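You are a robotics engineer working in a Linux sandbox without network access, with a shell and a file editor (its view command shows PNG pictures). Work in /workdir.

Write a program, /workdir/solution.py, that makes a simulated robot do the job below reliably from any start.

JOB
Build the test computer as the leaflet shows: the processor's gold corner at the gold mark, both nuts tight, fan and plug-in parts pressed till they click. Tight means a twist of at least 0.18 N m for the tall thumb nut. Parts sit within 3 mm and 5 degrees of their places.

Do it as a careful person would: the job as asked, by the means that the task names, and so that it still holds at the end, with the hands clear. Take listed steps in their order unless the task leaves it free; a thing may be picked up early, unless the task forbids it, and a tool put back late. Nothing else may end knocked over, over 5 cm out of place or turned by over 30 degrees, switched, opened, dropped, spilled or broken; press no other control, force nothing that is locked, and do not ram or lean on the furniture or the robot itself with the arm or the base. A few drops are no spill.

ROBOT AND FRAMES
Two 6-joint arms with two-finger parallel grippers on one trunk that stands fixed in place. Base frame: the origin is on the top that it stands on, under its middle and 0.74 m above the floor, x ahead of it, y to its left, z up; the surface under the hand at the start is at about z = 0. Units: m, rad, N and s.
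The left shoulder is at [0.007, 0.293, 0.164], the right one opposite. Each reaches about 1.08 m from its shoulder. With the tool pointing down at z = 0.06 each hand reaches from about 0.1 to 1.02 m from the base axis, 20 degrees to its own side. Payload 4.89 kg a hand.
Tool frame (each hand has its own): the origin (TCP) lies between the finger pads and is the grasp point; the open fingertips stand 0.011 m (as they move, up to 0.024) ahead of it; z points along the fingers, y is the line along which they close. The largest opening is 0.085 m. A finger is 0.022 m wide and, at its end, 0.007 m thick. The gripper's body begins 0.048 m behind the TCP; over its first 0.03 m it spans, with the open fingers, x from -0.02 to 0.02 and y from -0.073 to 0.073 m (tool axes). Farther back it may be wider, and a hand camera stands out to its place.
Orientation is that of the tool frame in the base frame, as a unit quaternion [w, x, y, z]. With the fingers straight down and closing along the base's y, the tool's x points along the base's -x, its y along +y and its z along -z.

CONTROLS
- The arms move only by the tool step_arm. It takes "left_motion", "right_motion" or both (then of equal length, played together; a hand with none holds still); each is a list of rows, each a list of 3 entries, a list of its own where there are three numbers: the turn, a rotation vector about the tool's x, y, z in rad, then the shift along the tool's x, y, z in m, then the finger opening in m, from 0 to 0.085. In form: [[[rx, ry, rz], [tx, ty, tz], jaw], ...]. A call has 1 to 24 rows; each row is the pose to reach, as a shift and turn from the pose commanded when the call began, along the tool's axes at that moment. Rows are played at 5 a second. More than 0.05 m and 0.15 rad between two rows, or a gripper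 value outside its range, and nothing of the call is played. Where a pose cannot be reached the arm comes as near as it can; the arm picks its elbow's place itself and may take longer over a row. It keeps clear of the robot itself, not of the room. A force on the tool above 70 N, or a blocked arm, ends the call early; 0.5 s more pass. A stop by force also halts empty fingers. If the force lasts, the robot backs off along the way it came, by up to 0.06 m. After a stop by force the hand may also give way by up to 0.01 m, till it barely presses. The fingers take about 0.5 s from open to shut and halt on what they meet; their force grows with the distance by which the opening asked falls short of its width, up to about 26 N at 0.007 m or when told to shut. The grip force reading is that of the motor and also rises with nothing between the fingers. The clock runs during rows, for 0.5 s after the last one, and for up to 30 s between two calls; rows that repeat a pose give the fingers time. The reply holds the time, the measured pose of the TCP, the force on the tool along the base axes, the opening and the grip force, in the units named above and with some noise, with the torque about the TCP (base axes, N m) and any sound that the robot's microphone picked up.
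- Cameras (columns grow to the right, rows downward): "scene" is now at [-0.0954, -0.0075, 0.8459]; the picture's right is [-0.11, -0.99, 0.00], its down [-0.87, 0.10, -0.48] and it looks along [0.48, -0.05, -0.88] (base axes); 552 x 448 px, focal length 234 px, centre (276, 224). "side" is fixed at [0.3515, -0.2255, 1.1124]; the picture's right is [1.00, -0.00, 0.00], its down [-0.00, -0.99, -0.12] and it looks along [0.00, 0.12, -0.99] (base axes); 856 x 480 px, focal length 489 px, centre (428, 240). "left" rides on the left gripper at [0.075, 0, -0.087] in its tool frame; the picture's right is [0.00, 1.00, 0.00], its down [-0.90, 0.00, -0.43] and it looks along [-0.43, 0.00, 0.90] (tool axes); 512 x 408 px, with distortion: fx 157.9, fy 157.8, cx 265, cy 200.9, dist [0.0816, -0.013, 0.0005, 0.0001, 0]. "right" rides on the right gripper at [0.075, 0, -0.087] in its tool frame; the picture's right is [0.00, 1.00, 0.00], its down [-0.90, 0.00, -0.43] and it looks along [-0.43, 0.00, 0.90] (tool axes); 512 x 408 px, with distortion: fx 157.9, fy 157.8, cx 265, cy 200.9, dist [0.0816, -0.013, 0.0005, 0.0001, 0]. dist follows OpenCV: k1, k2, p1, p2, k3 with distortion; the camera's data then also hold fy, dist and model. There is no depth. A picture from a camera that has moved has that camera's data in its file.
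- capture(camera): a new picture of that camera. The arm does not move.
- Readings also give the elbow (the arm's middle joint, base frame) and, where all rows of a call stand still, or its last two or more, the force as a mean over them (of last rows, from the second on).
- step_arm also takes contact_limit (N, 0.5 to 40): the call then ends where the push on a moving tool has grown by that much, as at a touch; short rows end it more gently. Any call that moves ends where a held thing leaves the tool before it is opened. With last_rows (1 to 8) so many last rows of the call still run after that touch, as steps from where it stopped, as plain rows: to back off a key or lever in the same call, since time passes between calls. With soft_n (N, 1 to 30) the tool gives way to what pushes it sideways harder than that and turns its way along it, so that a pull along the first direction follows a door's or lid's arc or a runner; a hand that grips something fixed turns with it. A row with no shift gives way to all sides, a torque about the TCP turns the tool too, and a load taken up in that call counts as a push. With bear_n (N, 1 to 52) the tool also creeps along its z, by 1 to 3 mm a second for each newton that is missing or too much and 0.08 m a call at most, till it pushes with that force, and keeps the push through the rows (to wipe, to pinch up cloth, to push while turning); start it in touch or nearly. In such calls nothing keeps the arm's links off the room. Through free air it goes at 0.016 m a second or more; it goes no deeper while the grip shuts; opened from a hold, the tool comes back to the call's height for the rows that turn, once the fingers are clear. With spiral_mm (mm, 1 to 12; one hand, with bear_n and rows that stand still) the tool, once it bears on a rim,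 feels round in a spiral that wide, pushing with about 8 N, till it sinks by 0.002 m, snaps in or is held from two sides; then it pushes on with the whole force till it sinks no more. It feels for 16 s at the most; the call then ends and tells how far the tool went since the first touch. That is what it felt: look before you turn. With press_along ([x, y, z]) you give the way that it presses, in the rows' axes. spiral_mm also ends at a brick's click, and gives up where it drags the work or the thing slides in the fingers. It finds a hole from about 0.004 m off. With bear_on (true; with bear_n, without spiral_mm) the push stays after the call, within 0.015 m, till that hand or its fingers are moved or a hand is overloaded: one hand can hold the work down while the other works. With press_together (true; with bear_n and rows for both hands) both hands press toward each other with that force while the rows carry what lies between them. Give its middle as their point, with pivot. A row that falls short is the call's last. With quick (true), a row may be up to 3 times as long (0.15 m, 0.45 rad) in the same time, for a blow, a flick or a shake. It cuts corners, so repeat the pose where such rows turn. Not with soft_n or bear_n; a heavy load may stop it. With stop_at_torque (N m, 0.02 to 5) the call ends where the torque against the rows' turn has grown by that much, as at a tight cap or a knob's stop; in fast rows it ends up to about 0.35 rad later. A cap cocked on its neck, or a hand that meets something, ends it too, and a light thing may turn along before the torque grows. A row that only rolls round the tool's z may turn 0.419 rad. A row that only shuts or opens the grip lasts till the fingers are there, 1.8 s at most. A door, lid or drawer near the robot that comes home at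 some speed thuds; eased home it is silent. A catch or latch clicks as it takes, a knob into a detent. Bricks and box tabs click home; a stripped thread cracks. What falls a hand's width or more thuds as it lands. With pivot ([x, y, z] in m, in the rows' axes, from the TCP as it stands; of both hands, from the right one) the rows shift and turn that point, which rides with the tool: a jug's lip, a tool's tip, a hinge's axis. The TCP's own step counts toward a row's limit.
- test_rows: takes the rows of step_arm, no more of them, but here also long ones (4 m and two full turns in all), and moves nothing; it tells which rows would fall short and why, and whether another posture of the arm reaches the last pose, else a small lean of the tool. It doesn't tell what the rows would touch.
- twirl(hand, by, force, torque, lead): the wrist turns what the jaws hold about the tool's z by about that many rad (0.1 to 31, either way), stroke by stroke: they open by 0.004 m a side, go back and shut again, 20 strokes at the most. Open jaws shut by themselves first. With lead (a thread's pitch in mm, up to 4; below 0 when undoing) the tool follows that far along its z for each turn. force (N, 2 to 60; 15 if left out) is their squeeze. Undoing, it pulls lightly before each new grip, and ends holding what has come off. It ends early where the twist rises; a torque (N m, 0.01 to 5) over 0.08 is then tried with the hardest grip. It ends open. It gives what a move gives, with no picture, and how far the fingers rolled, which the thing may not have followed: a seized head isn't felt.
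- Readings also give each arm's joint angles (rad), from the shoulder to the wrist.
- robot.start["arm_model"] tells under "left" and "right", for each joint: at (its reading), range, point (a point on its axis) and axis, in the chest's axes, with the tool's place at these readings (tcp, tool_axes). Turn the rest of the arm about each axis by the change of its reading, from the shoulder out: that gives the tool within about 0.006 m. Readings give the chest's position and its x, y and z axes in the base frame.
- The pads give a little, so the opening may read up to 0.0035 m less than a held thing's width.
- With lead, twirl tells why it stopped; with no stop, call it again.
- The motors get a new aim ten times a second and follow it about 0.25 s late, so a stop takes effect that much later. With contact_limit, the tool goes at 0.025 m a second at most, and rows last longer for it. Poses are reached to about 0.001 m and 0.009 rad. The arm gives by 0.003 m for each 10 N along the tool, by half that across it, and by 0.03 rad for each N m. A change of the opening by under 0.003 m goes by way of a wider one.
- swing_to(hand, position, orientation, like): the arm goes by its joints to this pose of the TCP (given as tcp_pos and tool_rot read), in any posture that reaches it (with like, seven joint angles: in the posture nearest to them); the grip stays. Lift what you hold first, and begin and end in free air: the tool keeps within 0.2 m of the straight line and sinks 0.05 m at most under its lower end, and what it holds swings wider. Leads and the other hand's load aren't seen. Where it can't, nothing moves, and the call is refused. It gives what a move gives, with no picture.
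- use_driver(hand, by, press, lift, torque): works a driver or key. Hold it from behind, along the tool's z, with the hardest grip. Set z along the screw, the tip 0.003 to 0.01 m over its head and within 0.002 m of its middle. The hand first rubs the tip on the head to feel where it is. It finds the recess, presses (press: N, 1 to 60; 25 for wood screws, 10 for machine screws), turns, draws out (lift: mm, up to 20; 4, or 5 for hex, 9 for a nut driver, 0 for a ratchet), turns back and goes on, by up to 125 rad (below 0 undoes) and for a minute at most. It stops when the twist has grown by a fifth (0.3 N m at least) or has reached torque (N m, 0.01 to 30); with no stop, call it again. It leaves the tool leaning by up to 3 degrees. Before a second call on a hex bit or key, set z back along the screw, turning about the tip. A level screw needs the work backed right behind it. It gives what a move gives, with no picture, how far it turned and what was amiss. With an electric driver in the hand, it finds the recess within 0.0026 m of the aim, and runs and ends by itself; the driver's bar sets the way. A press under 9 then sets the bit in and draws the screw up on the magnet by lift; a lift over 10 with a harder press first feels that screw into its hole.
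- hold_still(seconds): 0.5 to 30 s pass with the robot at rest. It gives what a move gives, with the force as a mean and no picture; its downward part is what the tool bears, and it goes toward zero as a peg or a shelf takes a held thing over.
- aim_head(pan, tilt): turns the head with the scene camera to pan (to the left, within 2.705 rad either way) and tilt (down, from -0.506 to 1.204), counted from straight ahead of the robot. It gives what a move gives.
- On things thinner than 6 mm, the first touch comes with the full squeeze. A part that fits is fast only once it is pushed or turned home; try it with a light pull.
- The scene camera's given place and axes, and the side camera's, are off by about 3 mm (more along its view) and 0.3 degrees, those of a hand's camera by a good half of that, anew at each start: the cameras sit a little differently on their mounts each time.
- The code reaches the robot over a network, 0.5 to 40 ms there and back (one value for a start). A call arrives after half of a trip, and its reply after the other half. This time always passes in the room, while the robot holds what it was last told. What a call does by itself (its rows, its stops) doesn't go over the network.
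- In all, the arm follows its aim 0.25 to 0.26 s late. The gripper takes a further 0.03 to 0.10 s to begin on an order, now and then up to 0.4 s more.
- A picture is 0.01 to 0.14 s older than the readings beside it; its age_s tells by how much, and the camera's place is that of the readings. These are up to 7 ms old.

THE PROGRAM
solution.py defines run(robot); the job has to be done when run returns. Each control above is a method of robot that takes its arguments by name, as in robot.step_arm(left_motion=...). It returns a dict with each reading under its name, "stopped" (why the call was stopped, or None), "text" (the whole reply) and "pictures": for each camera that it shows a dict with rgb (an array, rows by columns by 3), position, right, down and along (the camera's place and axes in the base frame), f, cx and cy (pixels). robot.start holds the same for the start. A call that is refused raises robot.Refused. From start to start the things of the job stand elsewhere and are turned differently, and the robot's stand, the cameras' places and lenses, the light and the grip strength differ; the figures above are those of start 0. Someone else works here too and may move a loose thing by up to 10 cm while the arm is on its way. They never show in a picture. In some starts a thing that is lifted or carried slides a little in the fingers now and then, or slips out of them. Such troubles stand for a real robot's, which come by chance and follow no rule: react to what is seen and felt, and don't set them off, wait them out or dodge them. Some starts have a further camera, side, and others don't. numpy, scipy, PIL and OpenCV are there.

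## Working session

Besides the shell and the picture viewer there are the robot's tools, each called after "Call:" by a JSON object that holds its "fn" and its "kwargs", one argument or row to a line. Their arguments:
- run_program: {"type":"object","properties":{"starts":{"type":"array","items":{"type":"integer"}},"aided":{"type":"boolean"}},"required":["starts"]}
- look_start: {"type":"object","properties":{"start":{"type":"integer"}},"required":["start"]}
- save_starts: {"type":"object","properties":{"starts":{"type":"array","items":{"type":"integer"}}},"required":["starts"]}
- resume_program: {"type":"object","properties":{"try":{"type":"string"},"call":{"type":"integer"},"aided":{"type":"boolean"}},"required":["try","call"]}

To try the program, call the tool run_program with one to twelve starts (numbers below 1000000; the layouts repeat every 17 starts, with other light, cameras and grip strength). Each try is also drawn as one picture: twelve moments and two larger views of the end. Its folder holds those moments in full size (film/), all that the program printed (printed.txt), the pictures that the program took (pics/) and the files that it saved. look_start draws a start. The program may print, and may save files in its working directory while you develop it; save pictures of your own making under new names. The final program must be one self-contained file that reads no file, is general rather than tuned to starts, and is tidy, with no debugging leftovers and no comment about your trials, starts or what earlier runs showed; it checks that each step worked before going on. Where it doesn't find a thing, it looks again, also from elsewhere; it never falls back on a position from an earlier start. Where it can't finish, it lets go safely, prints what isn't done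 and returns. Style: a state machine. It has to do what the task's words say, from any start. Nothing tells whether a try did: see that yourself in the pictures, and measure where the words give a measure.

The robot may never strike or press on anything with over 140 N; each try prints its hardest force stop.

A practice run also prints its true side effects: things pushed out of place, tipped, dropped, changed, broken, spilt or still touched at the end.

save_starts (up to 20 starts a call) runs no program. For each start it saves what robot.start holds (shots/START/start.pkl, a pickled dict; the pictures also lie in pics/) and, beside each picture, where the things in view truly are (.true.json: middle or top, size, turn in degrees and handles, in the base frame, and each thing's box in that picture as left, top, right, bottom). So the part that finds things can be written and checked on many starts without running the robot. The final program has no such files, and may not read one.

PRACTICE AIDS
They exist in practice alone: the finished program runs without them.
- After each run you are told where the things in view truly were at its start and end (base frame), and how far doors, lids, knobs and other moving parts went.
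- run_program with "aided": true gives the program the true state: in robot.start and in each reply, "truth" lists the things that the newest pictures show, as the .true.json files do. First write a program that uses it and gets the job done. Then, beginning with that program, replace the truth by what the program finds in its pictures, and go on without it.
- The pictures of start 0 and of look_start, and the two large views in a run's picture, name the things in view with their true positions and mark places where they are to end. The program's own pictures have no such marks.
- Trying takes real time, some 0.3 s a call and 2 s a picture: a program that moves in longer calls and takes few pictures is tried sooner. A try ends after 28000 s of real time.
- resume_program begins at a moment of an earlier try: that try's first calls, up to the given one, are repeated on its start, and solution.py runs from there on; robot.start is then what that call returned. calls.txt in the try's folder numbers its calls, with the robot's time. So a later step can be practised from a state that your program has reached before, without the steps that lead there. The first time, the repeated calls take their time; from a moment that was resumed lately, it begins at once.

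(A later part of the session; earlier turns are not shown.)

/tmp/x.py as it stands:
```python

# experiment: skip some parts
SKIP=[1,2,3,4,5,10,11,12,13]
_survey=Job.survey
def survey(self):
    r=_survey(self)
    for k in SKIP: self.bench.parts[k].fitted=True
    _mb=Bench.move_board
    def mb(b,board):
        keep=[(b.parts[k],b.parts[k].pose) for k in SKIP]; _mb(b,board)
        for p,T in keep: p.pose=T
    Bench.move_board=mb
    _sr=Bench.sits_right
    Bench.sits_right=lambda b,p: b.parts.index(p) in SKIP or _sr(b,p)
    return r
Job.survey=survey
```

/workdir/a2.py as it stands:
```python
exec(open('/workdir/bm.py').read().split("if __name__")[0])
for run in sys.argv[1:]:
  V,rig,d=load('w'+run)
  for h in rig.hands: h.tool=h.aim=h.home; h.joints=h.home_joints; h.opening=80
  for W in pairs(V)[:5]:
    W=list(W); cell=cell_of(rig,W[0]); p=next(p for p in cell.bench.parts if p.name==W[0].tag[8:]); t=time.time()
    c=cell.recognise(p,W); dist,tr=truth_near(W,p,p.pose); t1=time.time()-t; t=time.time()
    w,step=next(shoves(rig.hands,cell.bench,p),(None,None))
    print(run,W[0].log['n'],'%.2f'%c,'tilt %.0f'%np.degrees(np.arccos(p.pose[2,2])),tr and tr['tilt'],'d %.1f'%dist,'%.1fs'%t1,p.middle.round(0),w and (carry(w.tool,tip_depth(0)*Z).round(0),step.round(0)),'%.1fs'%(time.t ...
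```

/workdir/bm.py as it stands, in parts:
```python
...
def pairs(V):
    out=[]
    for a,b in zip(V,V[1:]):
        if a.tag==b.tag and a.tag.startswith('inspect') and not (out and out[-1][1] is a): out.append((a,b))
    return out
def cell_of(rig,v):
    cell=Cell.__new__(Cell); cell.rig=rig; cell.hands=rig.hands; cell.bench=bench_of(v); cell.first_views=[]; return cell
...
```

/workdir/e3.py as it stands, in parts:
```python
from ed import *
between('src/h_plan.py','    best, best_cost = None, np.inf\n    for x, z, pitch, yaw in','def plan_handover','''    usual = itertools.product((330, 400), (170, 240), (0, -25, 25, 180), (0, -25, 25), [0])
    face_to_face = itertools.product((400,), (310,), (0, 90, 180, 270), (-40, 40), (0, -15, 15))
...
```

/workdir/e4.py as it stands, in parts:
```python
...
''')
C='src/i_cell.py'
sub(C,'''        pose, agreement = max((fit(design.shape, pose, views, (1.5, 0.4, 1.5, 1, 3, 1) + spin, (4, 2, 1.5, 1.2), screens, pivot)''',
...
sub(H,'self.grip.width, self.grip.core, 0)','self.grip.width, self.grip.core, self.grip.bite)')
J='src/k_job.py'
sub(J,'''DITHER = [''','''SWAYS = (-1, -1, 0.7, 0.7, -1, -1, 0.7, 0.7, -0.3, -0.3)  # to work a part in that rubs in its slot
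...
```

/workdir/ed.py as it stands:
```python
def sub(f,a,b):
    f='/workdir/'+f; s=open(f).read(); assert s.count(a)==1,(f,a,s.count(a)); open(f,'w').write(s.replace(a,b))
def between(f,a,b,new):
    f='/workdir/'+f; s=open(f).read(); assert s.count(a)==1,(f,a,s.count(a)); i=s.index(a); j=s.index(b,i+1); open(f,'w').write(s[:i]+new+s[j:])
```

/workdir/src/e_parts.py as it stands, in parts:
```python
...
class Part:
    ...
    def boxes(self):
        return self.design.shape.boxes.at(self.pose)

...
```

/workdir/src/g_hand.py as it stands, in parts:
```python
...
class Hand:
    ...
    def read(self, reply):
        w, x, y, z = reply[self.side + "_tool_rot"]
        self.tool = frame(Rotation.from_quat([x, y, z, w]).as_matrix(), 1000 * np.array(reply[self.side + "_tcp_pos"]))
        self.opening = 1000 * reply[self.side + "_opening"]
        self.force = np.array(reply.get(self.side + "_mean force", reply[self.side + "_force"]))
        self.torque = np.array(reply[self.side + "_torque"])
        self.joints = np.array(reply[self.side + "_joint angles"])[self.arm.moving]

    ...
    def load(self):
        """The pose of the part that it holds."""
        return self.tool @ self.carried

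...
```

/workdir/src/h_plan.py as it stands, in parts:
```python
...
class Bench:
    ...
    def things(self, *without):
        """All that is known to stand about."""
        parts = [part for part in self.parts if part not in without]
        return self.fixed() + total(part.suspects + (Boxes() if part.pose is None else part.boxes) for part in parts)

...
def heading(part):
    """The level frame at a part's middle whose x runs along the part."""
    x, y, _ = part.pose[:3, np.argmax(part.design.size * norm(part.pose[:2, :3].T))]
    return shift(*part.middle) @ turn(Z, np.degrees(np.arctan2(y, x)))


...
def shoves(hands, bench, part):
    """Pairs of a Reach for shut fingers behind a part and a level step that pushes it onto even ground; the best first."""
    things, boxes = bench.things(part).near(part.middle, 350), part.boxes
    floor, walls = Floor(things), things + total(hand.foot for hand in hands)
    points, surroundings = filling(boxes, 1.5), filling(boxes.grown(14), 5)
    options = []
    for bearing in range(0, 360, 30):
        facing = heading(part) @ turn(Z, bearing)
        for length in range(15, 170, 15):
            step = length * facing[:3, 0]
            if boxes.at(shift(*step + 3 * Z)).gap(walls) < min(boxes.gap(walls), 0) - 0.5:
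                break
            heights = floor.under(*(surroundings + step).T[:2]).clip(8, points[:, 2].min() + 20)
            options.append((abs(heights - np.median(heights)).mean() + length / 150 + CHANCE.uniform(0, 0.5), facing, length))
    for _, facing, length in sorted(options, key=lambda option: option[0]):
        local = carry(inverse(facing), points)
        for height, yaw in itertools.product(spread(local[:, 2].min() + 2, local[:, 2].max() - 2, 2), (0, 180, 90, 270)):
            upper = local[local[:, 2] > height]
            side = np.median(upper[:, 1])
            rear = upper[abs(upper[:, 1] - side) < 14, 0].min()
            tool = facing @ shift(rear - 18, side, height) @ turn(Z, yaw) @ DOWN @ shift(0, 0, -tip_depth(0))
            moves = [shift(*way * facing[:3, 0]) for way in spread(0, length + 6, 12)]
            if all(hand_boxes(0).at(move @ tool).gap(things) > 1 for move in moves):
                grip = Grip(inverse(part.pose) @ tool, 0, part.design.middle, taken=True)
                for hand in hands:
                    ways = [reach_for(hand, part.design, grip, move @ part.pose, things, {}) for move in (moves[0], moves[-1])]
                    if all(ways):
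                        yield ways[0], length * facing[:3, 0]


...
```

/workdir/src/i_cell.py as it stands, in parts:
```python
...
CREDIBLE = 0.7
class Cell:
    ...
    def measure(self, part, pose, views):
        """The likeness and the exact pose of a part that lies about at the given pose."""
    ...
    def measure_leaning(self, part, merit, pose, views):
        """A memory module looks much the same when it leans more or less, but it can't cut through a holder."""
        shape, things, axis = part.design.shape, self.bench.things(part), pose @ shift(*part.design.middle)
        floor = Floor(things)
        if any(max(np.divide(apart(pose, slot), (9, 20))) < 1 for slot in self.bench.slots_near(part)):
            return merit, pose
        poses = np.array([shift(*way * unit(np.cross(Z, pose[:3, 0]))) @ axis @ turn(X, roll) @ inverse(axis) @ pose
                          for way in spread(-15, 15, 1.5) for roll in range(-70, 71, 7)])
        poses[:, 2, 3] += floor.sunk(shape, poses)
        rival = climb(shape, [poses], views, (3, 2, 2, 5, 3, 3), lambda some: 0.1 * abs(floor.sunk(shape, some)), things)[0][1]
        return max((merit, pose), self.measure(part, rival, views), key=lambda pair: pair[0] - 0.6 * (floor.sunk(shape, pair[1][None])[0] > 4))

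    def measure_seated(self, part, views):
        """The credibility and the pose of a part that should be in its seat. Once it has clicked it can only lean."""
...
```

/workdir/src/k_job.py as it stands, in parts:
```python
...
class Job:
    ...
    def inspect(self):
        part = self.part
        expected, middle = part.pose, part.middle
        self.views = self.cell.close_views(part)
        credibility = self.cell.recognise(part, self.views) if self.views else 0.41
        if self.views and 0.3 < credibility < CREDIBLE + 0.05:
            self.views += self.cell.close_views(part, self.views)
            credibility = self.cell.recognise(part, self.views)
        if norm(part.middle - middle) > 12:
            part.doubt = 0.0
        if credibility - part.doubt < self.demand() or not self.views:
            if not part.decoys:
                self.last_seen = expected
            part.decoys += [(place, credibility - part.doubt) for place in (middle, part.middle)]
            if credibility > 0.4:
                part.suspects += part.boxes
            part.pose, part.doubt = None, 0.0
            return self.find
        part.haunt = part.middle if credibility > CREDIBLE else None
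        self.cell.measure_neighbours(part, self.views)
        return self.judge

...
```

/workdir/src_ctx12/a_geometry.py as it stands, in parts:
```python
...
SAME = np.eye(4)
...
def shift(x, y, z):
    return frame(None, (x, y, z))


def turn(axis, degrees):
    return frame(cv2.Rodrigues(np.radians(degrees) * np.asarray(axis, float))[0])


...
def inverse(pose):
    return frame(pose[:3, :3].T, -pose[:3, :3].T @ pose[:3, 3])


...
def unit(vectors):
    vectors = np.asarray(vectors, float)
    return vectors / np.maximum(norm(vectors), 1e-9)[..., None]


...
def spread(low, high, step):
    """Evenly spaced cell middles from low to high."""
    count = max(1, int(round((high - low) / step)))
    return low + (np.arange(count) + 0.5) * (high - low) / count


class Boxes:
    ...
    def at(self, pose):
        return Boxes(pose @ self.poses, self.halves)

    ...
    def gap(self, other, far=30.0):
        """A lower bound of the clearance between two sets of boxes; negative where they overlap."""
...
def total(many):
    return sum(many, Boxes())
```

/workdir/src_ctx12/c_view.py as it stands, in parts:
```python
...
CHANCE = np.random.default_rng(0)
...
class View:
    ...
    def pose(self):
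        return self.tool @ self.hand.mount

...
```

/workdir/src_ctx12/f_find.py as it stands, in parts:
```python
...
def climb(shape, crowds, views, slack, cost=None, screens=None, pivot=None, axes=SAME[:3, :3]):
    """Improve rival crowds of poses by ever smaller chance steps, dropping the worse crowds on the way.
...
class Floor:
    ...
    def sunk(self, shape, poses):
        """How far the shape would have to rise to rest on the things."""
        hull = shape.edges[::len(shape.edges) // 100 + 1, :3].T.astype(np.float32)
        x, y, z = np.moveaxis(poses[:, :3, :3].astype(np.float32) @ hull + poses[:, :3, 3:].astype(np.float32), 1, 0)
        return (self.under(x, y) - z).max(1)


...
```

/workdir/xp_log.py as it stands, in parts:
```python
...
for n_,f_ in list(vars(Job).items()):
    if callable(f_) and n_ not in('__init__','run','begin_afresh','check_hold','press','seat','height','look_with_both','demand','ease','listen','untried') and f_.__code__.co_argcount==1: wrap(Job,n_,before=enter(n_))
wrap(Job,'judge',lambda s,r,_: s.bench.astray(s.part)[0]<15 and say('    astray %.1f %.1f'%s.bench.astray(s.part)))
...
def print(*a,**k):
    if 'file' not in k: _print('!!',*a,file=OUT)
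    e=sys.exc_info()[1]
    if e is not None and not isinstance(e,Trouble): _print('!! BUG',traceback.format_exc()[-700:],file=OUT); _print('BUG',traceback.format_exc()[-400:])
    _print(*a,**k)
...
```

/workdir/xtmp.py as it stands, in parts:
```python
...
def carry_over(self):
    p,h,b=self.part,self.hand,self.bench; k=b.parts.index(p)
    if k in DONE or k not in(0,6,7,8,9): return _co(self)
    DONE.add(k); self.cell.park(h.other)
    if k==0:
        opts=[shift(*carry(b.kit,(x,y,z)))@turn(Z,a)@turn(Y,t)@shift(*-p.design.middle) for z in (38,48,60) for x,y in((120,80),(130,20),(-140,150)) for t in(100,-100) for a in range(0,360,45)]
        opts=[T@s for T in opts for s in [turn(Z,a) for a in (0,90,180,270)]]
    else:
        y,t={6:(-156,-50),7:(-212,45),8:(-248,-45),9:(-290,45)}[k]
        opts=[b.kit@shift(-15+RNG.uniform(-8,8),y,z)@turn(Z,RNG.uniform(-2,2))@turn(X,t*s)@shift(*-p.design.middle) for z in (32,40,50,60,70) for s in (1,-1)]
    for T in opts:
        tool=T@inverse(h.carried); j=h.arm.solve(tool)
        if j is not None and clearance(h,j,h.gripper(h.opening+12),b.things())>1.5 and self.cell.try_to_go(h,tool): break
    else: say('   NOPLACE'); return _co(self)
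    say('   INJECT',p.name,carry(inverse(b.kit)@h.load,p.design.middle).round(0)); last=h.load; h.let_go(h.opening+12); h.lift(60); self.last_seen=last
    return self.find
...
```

```bash
cd /workdir && export OMP_NUM_THREADS=1 OPENBLAS_NUM_THREADS=1; python3 - <<'E'
from ed import *
between('src/i_cell.py','''        poses = np.array([shift(*way * unit(np.cross(Z''','''        return max((merit, pose), self.measure(part, rival, views)''','''        poses = np.array([shift(*way * unit(np.cross(Z, pose[:3, 0]))) @ axis @ turn(X, roll) @ inverse(axis) @ pose
                          for way in spread(-15, 15, 1.5) for roll in range(-70, 71, 7)])
        crowds = [poses @ flip for flip in (SAME, *part.design.flips, *part.design.guises)]
        for crowd in crowds:
            crowd[:, 2, 3] += floor.sunk(shape, crowd)
        rival = climb(shape, crowds, views, (3, 2, 2, 5, 3, 3), lambda some: 0.1 * abs(floor.sunk(shape, some)), things)[0][1]
''')
sub('src/k_job.py',"if self.views and 0.3 < credibility < CREDIBLE + 0.05:","if self.views and credibility > 0.3 and (credibility < CREDIBLE + 0.05 or self.rescues):")
E
(python3 a2.py 025_start19 025_start34 & python3 a2.py 024_start23 024_start17; wait) | cut -c1-150; cat > a3.py <<'E'
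exec(open('/workdir/bm.py').read().split("if __name__")[0])
V,rig,d=load('w025_start19')
for h in rig.hands: h.tool=h.aim=h.home; h.joints=h.home_joints; h.opening=80
W=list(pairs(V)[0]); cell=cell_of(rig,W[0]); b=cell.bench; p=b.parts[9]; print(p.middle,p.pose[:3,2],b.parts[8].middle,b.parts[8].pose[:3,2])
walls=b.things(p)+total(h.foot for h in rig.hands)
for s in (-1,1): print([round(p.boxes.at(shift(*(s*l*heading(p)[:3,0]+3*Z))).gap(walls),1) for l in range(0,100,15)],p.boxes.gap(walls))
E
python3 a3.py
```

```text
024_start23 1464 1.03 tilt 48 48 d 0.6 3.7s [ 326. -337.   21.] (array([ 403., -345.,   24.]), array([-30.,   0.,   0.])) 0.5s
025_start19 682 0.94 tilt 47 47 d 0.4 3.9s [ 216. -373.   20.] None 1.5s
024_start23 1475 0.87 tilt 50 48 d 0.5 2.8s [ 326. -337.   20.] (array([ 403., -346.,   25.]), array([-45.,  -0.,   0.])) 0.4s
025_start19 696 1.02 tilt 47 48 d 0.5 2.8s [ 215. -373.   20.] None 1.4s
024_start23 1487 1.00 tilt 49 47 d 0.6 2.9s [ 313. -337.   20.] (array([ 391., -345.,   24.]), array([-30.,  -0.,   0.])) 0.5s
024_start23 1500 0.97 tilt 48 45 d 1.4 2.4s [ 323. -337.   19.] (array([ 400., -346.,   25.]), array([-45.,  -0.,   0.])) 0.1s
024_start23 1512 1.01 tilt 48 48 d 0.8 3.0s [ 323. -337.   21.] (array([ 401., -345.,   24.]), array([-45.,   0.,   0.])) 0.4s
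024_start17 1210 0.91 tilt 141 141 d 0.6 3.0s [ 328. -341.   24.] (array([ 406., -345.,   25.]), array([-90.,  -0.,   0.])) 1.8s
024_start17 1222 0.93 tilt 129 132 d 1.2 2.3s [ 327. -339.   21.] (array([ 404., -346.,   27.]), array([-90.,  -0.,   0.])) 1.5s
024_start17 1232 0.93 tilt 129 132 d 0.8 2.3s [ 326. -339.   22.] (array([ 403., -346.,   27.]), array([-90.,  -0.,   0.])) 1.3s
025_start19 707 0.32 tilt 170 48 d 97.5 2.6s [ 202. -470.   25.] None 56.7s
025_start19 717 1.01 tilt 47 48 d 0.6 1.9s [ 215. -373.   21.] None 1.1s
025_start19 733 1.01 tilt 47 48 d 0.6 1.9s [ 214. -373.   20.] None 1.1s
025_start34 487 1.09 tilt 48 48 d 0.7 2.4s [ 320. -376.   20.] (array([ 398., -386.,   26.]), array([-75.,   0.,   0.])) 4.6s
[ 216.14 -368.4    23.78] [ 0.   -1.   -0.08] [ 213.45 -243.44   10.8 ] [-0.07  1.    0.03]
[np.float64(1.2), np.float64(1.2), np.float64(1.3), np.float64(1.3), np.float64(1.3), np.float64(1.4), np.float64(1.4)] -1.4773789977716927
[np.float64(1.2), np.float64(-3.8), np.float64(-14.4), np.float64(-25.0), np.float64(-31.2), np.float64(-31.2), np.float64(-31.2)] -1.4773789977716927
```

```bash
cd /workdir && export OMP_NUM_THREADS=1 OPENBLAS_NUM_THREADS=1; python3 - <<'E'
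from ed import *
sub('src/h_plan.py',"length / 150 + CHANCE","length / 300 + CHANCE")
sub('src/h_plan.py',"for _, facing, length in sorted(options, key=lambda option: option[0]):","for _, facing, length in sorted(options, key=lambda option: option[0])[:30]:")
E
sed -i 's/{6:(-156,-50),7:(-212,45),8:(-248,-45),9:(-290,45)}/{6:(-156,-50),7:(-210,40),8:(-248,-45),9:(-290,30)}/' xp_wedge.py
sed -i "s/'listen','untried')/'listen','untried')/" xp_log.py
sed 's/%s/[1,2,3,4,5,10,11,12,13]/' xp6.py > /tmp/x.py; sh mk.sh /tmp/x.py xp_wedge.py; cat /tmp/x.py xp_wedge.py > xtmp.py; X=xtmp.py timeout 300 python3 fake.py 0 2>&1 | head -20 | cut -c1-200
```

```text
IK? shove memory module 3
IK? shove memory module 4
IK? shove memory module 4
IK? shove memory module 4
IK? shove memory module 4
The test computer is built.
0 sim 411 pics 108 cpu 28
```

```bash
cd /workdir && ls && wc -l src/*.py && cat mk.sh && cat xp_wedge.py xp6.py
```

```text
MR.pkl
a1.py
a2.py
a3.py
a4.py
a5.py
a6.py
a7.py
a8.py
a9.py
ba.py
base0.py
bf.py
bl.py
bm
bm.py
bm2.py
bm3.py
bm4.py
bm5.py
bs.py
cal0.pkl
close.pkl
dbg.py
dev.py
devfn.py
e1.py
e2.py
e3.py
e4.py
ed.py
fake.py
found_0.pkl
found_10.pkl
lg.sh
lg2.py
m1.py
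m2.py
m3.py
m4.py
m5.py
m6.py
m7.py
mk.sh
pics
q1.py
q10.py
q2.py
q3.py
q4.py
q5.py
q6.py
q7.py
q8.py
q9.py
r1.py
r2.py
r3.py
r4.py
r5.py
runs
s1.py
s2.py
s3.py
shots
slips.py
solution.py
src
src_ctx10
src_ctx11
src_ctx12
src_ctx3
src_ctx4
src_ctx5
src_ctx7
start0
t2.py
t_find.py
t_plan.py
tools.py
truths.pkl
u1.py
u2.py
u3.py
u4.py
u5.py
u6.py
u7.py
u8.py
v
w1.py
w2.py
w3.py
w4.py
w5.py
w6.py
w7.py
w8.py
wedged.pkl
xp1.py
xp2.py
xp3.py
xp4.py
xp5.py
xp6.py
xp7.py
xp_common.py
xp_drop.py
xp_log.py
xp_truth.py
xp_wedge.py
xtmp.py
y1.py
y2.py
y3.py
z1.py
z2.py
z3.py
z4.py
z5.py
z6.py
z7.py
z8.py
z9.py
   178 src/a_geometry.py
   192 src/b_shape.py
   224 src/c_view.py
   135 src/d_models.py
   169 src/e_parts.py
   213 src/f_find.py
   290 src/g_hand.py
   436 src/h_plan.py
   339 src/i_cell.py
   533 src/k_job.py
  2709 total
cd /workdir; cat src/[a-z]_*.py xp_log.py "$@" > solution.py; python3 -c "compile(open('/workdir/solution.py').read(),'s','exec')"

# ======== experiment: parts are put into awkward poses ========
DONE=set(); RNG=np.random.default_rng(int(time.time()*1e3)%100000+os.getpid())
_co=Job.carry_over
def carry_over(self):
    p,h,b=self.part,self.hand,self.bench; k=b.parts.index(p)
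    if k in DONE or k not in(0,6,7,8,9): return _co(self)
    DONE.add(k); self.cell.park(h.other)
    if k==0:
        opts=[shift(*carry(b.kit,(x,y,z)))@turn(Z,a)@turn(Y,t)@shift(*-p.design.middle) for z in (38,48,60) for x,y in((120,80),(130,20),(-140,150)) for t in(100,-100) for a in range(0,360,45)]
        opts=[T@s for T in opts for s in [turn(Z,a) for a in (0,90,180,270)]]
    else:
        y,t={6:(-156,-50),7:(-210,40),8:(-248,-45),9:(-290,30)}[k]
        opts=[b.kit@shift(-15+RNG.uniform(-8,8),y,z)@turn(Z,RNG.uniform(-2,2))@turn(X,t*s)@shift(*-p.design.middle) for z in (32,40,50,60,70) for s in (1,-1)]
    for T in opts:
        tool=T@inverse(h.carried); j=h.arm.solve(tool)
        if j is not None and clearance(h,j,h.gripper(h.opening+12),b.things())>1.5 and self.cell.try_to_go(h,tool): break
    else: say('   NOPLACE'); return _co(self)
    say('   INJECT',p.name,carry(inverse(b.kit)@h.load,p.design.middle).round(0)); last=h.load; h.let_go(h.opening+12); h.lift(60); self.last_seen=last
    return self.find
carry_over.__name__='carry_over'; Job.carry_over=carry_over
_gu=Job.give_up
def give_up2(self):
    _gu(self); say('   GIVEUP',self.part.name); _print('GIVEUP',self.part.name); self.part.fitted=True; self.reviews=9
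    if self.part.pose is None: self.part.pose=shift(2000,0,0)
    for h in self.cell.hands: h.part=None
    return self.next_part
Job.give_up=give_up2

# experiment: skip some parts
SKIP=%s
_survey=Job.survey
def survey(self):
    r=_survey(self)
    for k in SKIP: self.bench.parts[k].fitted=True
    _mb=Bench.move_board
    def mb(b,board):
        keep=[(b.parts[k],b.parts[k].pose) for k in SKIP]; _mb(b,board)
        for p,T in keep: p.pose=T
    Bench.move_board=mb
    _sr=Bench.sits_right
    Bench.sits_right=lambda b,p: b.parts.index(p) in SKIP or _sr(b,p)
    return r
Job.survey=survey
```

```bash
cd /workdir && sed -n 1,420p src/k_job.py
```

```text
# ----------------------------------------------------------------------------
# The job
# ----------------------------------------------------------------------------

NUT_TORQUE = 0.25  # N m
NUT_PITCH = 1.0
PATIENCE = 20      # troubles with one part before the job is given up
ROUNDS = 5         # searches of the whole bench for one part
SWAYS = (-1, -1, 0.7, 0.7, -1, -1, 0.7, 0.7, -0.3, -0.3)  # to work a part in that rubs in its slot
DITHER = [(0, 0), (0, 0), (0, 1.2), (0, -1.2), (1.2, 0), (-1.2, 0)]  # where to aim, try by try


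class Job:
    """The state machine: each state is a method that returns the next state."""

    def __init__(self, robot):
        self.cell = Cell(robot)
        self.rig, self.bench = self.cell.rig, self.cell.bench
        self.part = self.hand = None  # the part whose turn it is, and the hand that deals with it
        self.reviews = 0
        self.begin_afresh()

    def begin_afresh(self):
        self.troubles = self.attempts = self.misses = self.rounds = self.rescues = 0
        self.last_seen, self.guesses, self.views = None, [], []
        self.pick = self.put = self.meeting = None
        self.shunned = []
        self.watched = False
        self.rig.heard = ""

    def run(self):
        state = self.survey
        while state:
            try:
                state = state()
            except Exception as trouble:  # a Trouble, a refused call, or sums that have no answer
                print(f"{self.part.name if self.part else 'bench'}: {trouble}")
                self.troubles += 1
                if state in (self.give_up, self.finish):
                    break
                state = self.recover if self.troubles <= PATIENCE else self.give_up
        undone = [part.name for part in self.bench.parts if not part.fitted]
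        print("Not done: " + ", ".join(undone) if undone else "The test computer is built.")

    # Finding

    def survey(self):
        cell = self.cell
        first = cell.find_mainboard()
        close, wide = [], []
        for hand in cell.hands:
            close += cell.look_from(hand, cell.board_poses(hand))
            wide += cell.look_from(hand, cell.overview_poses(hand))
        if len(close) < 4 or cell.calibrate(close, first + wide) < 0.55:
            raise Trouble("the pictures of the mainboard do not agree")
        cell.take_stock(close + wide)
        return self.next_part

    def next_part(self):
        self.begin_afresh()
        self.part = next((part for part in self.bench.parts if not part.fitted), None)
        if self.part is None:
            return self.review
        return self.find if self.part.pose is None else self.inspect

    def demand(self):
        """How credible a sight of the part has to be: the longer it has been sought, the less."""
        return CREDIBLE - 0.08 * self.rounds

    def find(self):
        """Look for the part round where it was last, then over the whole bench."""
        part, cell = self.part, self.cell
        if not self.guesses and self.last_seen is not None:
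            last, self.last_seen = self.last_seen, None
            point = carry(last, part.design.middle)
            self.guesses = cell.guesses(part, cell.look_round(point), grid_of(point, 180, 180), last, 0.08, True, self.demand())[:3]
        while not self.guesses:
            self.rounds += 1
            if self.rounds > ROUNDS:
                print(f"{part.name}: it is not to be seen")
                return self.give_up
            views = cell.look_over_bench(((110, -50), (-50, 110), (200, -130))[self.rounds % 3])
            self.guesses = cell.guesses(part, views, self.bench.places(), moved=self.rounds % 3 != 2, demand=self.demand())[:3]
        part.pose = self.guesses.pop(0)
        return self.inspect

    def inspect(self):
        part = self.part
        expected, middle = part.pose, part.middle
        self.views = self.cell.close_views(part)
        credibility = self.cell.recognise(part, self.views) if self.views else 0.41
        if self.views and credibility > 0.3 and (credibility < CREDIBLE + 0.05 or self.rescues):
            self.views += self.cell.close_views(part, self.views)
            credibility = self.cell.recognise(part, self.views)
        if norm(part.middle - middle) > 12:
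            part.doubt = 0.0
        if credibility - part.doubt < self.demand() or not self.views:
            if not part.decoys:
                self.last_seen = expected
            part.decoys += [(place, credibility - part.doubt) for place in (middle, part.middle)]
            if credibility > 0.4:
                part.suspects += part.boxes
            part.pose, part.doubt = None, 0.0
            return self.find
        part.haunt = part.middle if credibility > CREDIBLE else None
        self.cell.measure_neighbours(part, self.views)
        return self.judge

    def judge(self):
        """A part that is in its seat already needs only what is still missing."""
        part, fastening = self.part, self.part.design.fastening
        beside, above = self.bench.astray(part)
        if self.bench.sits_right(part) and (self.listen() or fastening == LAID):
            return self.tick_off
        self.attempts += 1
        if self.attempts > PATIENCE:
            return self.give_up
        if fastening == SCREWED and beside < 4 and above < part.design.entered:
            return self.screw
        if fastening == CLICKED and beside < (12 if part.fast else 7) and above < 7 and part.thumbings < 3:
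            return self.thumb
        return self.plan

    # Taking

    def untried(self, grips):
        return [grip for grip in grips if all(max(apart(self.part.pose @ grip.pose, tool)) > 15 for tool in self.shunned)]

    def plan(self):
        part, hands = self.part, self.cell.hands
        grips = self.untried(part.design.grips)
        direct, cost = plan_direct(hands, self.bench, part, part.pose, grips)
        self.pick, self.put, self.meeting = *(direct or (None, None)), None
        if cost > 18:
            picks = reaches(hands, part.design, grips, [part.pose], self.bench.things(part), 150)
            passed, passed_cost = plan_handover(picks, self.bench, part)
            if passed_cost + 3 < cost:
                self.pick, self.put, self.meeting = passed
            elif not direct and picks:
                self.pick = picks[0]
        if self.pick is None or len(self.shunned) > 2:
            self.rescues += 1
            return self.shove if self.rescues % 2 else self.pluck
        self.hand = self.pick.hand
        return self.approach

    def shove(self):
        """No proper grip can be had where the part lies: push it clear with the shut fingers."""
        part = self.part
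        way, step = next(shoves(self.cell.hands, self.bench, part), (None, None))
        if way is None:
            return self.pluck
        hand = self.hand = way.hand
        self.cell.park(hand.other)
        self.cell.go(hand, raised(way.tool, 30), 0)
        if hand.move(way.tool, 4, wait=1, contact_limit=3):
            hand.lift(1.5)
        hand.move(shift(*step + 7 * unit(step)) @ hand.aim, 5, contact_limit=15)
        part.pose = shift(*unit(step) * max(0, (hand.tool - way.tool)[:3, 3] @ unit(step) - 7)) @ part.pose
        hand.lift(50)
        hand.set_jaw(WIDE)
        self.shunned, part.haunt = [], part.middle
        return self.inspect

    def pluck(self):
        """No proper grip can be had where the part lies: take it anyhow, to put it on a clear spot."""
        part = self.part
        ways = reaches(self.cell.hands, part.design, self.untried(rough_grips(self.bench, part)), [part.pose], self.bench.things(part), 1)
        if not ways:
            self.shunned = []
            return self.inspect
        self.pick, self.put, self.hand = ways[0], None, ways[0].hand
        return self.approach

    def approach(self):
        """Come near, and see whether the part is still there."""
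        part, hand, cell, crown = self.part, self.hand, self.cell, self.part.design.crown
        cell.park(hand.other)
        self.shunned.append(self.pick.tool)
        cell.go(hand, self.pick.tool @ shift(0, 0, -45), self.pick.opening)
        view = hand.look()
        _, pose = cell.measure(part, part.pose, self.views + [view])
        moved = norm(carry(pose, crown) - carry(part.pose, crown)).max() > 3
        if moved or not part.doubt and likeness(part.design.shape, pose[None], [view], screens=self.bench.things(part))[0] < 0.35:
            self.shunned.pop()
            part.doubt += 0.1
            hand.advance(-30)
            raise Trouble("it is no longer as it was")
        part.pose = pose
        return self.grasp

    def grasp(self):
        part, hand, grip = self.part, self.hand, self.pick.grip
        self.reach_in(hand, part.pose @ grip.pose)
        if grip.bite < 7 and fingers(grip.width).at(raised(hand.aim, -2.5)).gap(self.bench.things(part)) < 0:
            self.feel_ground(hand, grip)
        hand.set_jaw(0)
        if not hand.pinches(grip):
            part.doubt += 0.15 * (hand.opening < 1)
            hand.let_go(self.pick.opening)
            raise Trouble("the fingers did not close on it as they should")
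        pose, part.pose = part.pose, None
        hand.take(part, grip, pose)
        if hand.lift(30, contact_limit=25 if part.fast else 15) and hand.holding:
            hand.let_go(self.pick.opening)
            part.pose, part.doubt = pose, part.doubt + 0.15
            raise Trouble("it does not come free")
        part.fast, part.thumbings, part.doubt, part.decoys, part.suspects = False, 0, 0.0, [], Boxes()
        self.guesses, self.rounds = [], 0
        if hand.pinches(grip) or self.troubles < 2:  # one slip is not the grip's fault
            self.shunned.pop()
        self.check_hold()
        if self.put is None:
            return self.set_down
        return self.show if self.meeting is None else self.hand_over

    def reach_in(self, hand, goal):
        """Slide the open fingers round a part."""
        hand.settle(goal @ shift(0, 0, -26), fingertips(hand.opening), (0.65, 0.65, 1.0))
        if hand.advance(26, 8, wait=1, contact_limit=6) and apart(hand.tool, goal)[0] > 2.5:
            hand.advance(-45)
            raise Trouble("the fingers met something")

    def feel_ground(self, hand, grip):
        """Bring the fingers so low that they will just clear the ground when they shut, and reach farther."""
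        planned, growth = hand.aim, (tip_depth(grip.width) - tip_depth(hand.opening)) * -hand.aim[2, 2]
        if hand.lift(-growth - 5, 1, contact_limit=3):
            hand.move(raised(planned, hand.tool[2, 3] - planned[2, 3] + growth + 0.2), wait=1)
        else:
            hand.move(planned, wait=1)

    def check_hold(self):
        if not self.hand.pinches(self.hand.grip):
            raise Trouble("it has slipped in the fingers, or out of them")

    def hand_over(self):
        giver, taker, grip, cell = self.hand, self.hand.other, self.put.grip, self.cell
        cell.go(giver, self.meeting @ inverse(giver.carried))
        self.check_hold()
        opening = min(WIDE, grip.width + 10)
        cell.go(taker, giver.load @ grip.pose @ shift(0, 0, -60), opening)
        if not cell.measure_load(giver, [giver.look(), taker.look()]):
            raise Trouble("it is not seen in the fingers")
        if hands_clear(self.part.design, giver.present_grip(), grip, opening) < 0.5:
            raise Trouble("it has moved too far in the fingers to be passed on")
        self.reach_in(taker, giver.load @ grip.pose)
        taker.set_jaw(0)
        if not taker.pinches(grip):
            taker.let_go(opening)
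            raise Trouble("the other hand did not get hold of it")
        taker.take(self.part, grip, giver.load)
        self.hand = taker
        giver.let_go(giver.opening + 8, 60)
        self.check_hold()
        return self.set_down if self.part.design is PROCESSOR else self.show  # its gold corner can't be seen from below

    def show(self):
        """The buzzer rolls when it is taken, so its pins have to be found again."""
        hand, cell = self.hand, self.cell
        if self.part.design is not BUZZER:
            return self.carry_over
        cell.park(hand.other)
        cell.go(hand, shift(380, 30 * hand.sign, 220) @ turn(Z, 75) @ DOWN)
        self.check_hold()
        if not cell.measure_pins(hand):
            raise Trouble("its pins are not to be seen")
        return self.carry_over if self.choose_seat(self.bench.seats(self.part)) else self.regrip

    def choose_seat(self, seats):
        """Tells whether the hand can bring the part to one of the seats as it holds it now."""
        hand = self.hand
        ways = reaches([hand], self.part.design, [hand.present_grip()], seats, self.bench.things(), 1)
        if ways:
            self.put = ways[0]
        return bool(ways)

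    def regrip(self):
        """The part sits so in the fingers that it can't be fitted: pass it to the other hand, or put it down."""
        hand = self.hand
        passed, _ = plan_handover([Reach(hand, hand.present_grip(), hand.load, hand.opening, 0)], self.bench, self.part)
        if passed is None:
            return self.set_down
        _, self.put, self.meeting = passed
        self.cell.park(hand.other)
        return self.hand_over

    def set_down(self):
        """Put the part on a clear spot, to take it anew."""
        hand = self.hand
        self.cell.park(hand.other)
        spots = list(itertools.islice(clear_spots(hand, self.bench), 16))
        if not spots:
            raise Trouble("there is no clear spot for it")
        handy = (spot for spot in spots if plan_direct(self.cell.hands, self.bench, self.part, spot, self.part.design.grips)[0])
        self.cell.go(hand, raised(next(handy, spots[0]) @ inverse(hand.carried), 25))
        hand.lift(-40, 4, contact_limit=3)
        self.part.pose = hand.load
        self.part.haunt = self.part.middle
        hand.let_go(hand.opening + 10)
        return self.inspect

    # Fitting

    def seat(self):
        return self.bench.seat_near(self.part, self.put.pose)

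    def height(self):
        """How far the held part is above its seat."""
        return self.hand.load[2, 3] - self.seat()[2, 3]

    def carry_over(self):
        hand, lead = self.hand, self.part.design.lead
        self.cell.park(hand.other)
        above, droop = raised(self.seat() @ inverse(hand.carried), lead + 14), min(36, max(self.part.design.size) / 3)
        self.cell.go(hand, raised(above, droop))
        if hand.move(above, 9, contact_limit=4):  # it has swung in the fingers
            hand.lift(15)
        self.check_hold()
        self.watched = self.cell.watch(hand.other, [raised(hand.tool, -lead - 14), raised(hand.tool, 30)])
        return self.aim

    def look_with_both(self):
        return [self.hand.look()] + ([self.hand.other.look()] if self.watched else [])

    def aim(self):
        hand, cell = self.hand, self.cell
        self.check_hold()
        views = self.look_with_both()
        if not cell.measure_load(hand, views, self.misses > 0):
            raise Trouble("it is not seen in the fingers")
        cell.measure_board(views)
        if self.choose_seat([self.seat()]):
            return self.insert
        return self.carry_over if self.choose_seat(self.bench.seats(self.part)) else self.regrip

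    def insert(self):
        """Lower the part till it bears, and feel for the way in if it has met the rim."""
        hand, design = self.hand, self.part.design
        goal = self.seat() @ shift(*DITHER[self.misses % len(DITHER)], 0) @ inverse(hand.carried)
        foot, start = carry(hand.carried, design.foot), design.lead + 2
        for _ in range(3):
            hand.settle(raised(goal, start), foot, (0.45, 0.45, 1.5))
            hand.lift(-start - 4, 2, contact_limit=4)
            self.check_hold()
            if hand.offset(goal, foot)[:2].max() < 1 or self.height() < 3 and design.fastening != CLICKED:
                break
            start = min(start, self.height() + 3.5)
        hand.bear(5)
        if self.height() > design.entered:
            hand.bear(10, spiral_mm=3)
        if self.height() > design.entered:
            return self.withdraw
        return self.push_home if design.fastening == CLICKED else self.release

    def listen(self):
        """Tells whether the part is fast: a click says that it has gone home, a pop that it has come loose."""
        sounds, self.rig.heard = self.rig.heard, ""
        if "snap" in sounds or "pop" in sounds:
            self.part.fast = sounds.rfind("snap") > sounds.rfind("pop")
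        return self.part.fast

    def press(self, forces, sways=(0,) * 5):
        """Press ever harder till the part clicks. Tells whether it has."""
        for force in forces:
            if not self.listen() and not (self.hand.part and self.height() < -2.5):
                self.hand.bear(force, sways)
        return self.listen()

    def push_home(self):
        """Press the part in. If it slides in the fingers instead but is well in its socket, the thumb will do the rest."""
        hand, design = self.hand, self.part.design
        if self.press((10, 16, 21), SWAYS if design.leans.sum() == 1 else (0,) * 5):
            return self.release
        hand.ease()
        seen = self.cell.measure_load(hand, self.look_with_both())
        way = carry(hand.load, design.foot) - carry(self.seat(), design.foot)
        return self.release if seen and abs(way[:, :2]).max() < 2 and -1.5 < way[:, 2].mean() < 3.2 else self.withdraw

    def withdraw(self):
        self.misses += 1
        self.hand.ease()
        self.hand.lift(self.part.design.lead + 14 - self.height())
        if self.misses % len(DITHER) == 0:
            raise Trouble("it does not go in")
        return self.show if self.part.design is BUZZER and self.misses % 2 == 0 else self.aim

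    def release(self):
        hand, part, seat = self.hand, self.part, self.seat()
        spare = self.put.opening - hand.grip.width
        hand.ease()
        if part.design.leans.any():
            hand.draw(seat @ inverse(hand.carried), part.design.leans)
            if spare < 7 and not part.design.rolls:  # fingers that spring open would knock its neighbour askew
                hand.set_jaw(hand.opening - 1)
                hand.lift(8, 4)
        part.pose = raised(seat, self.height() if part.design.fastening == SCREWED else 0)
        hand.let_go(hand.opening + spare)
        return self.screw if part.design.fastening == SCREWED else self.check

    def come_above(self, grips, pose):
        """Bring a hand above one of the grips on the part. Returns that Reach."""
        ways = reaches(self.cell.hands, self.part.design, grips, [pose], self.bench.things(self.part), 1)
        if not ways:
            raise Trouble("there is no room above it")
        way = min(ways, key=lambda way: way.cost + 2 * (way.hand is not self.hand))
        self.hand, self.watched = way.hand, False
        self.cell.park(way.hand.other)
        self.cell.go(way.hand, raised(way.tool, 30), way.grip.width and way.grip.width + 9)
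        return way

    def screw(self):
        """Run the nut down with long strokes of the wrist, then tighten it."""
        part = self.part
        seat = self.bench.seats(part)[0]
        height = part.pose[2, 3] - seat[2, 3]
        way = self.come_above(part.design.from_above(NUT_HEAD, 8), raised(seat, height))
        hand, sense = way.hand, way.hand.arm.axes[5] @ way.hand.arm.tool[:3, 2]
        self.reach_in(hand, way.tool)
```

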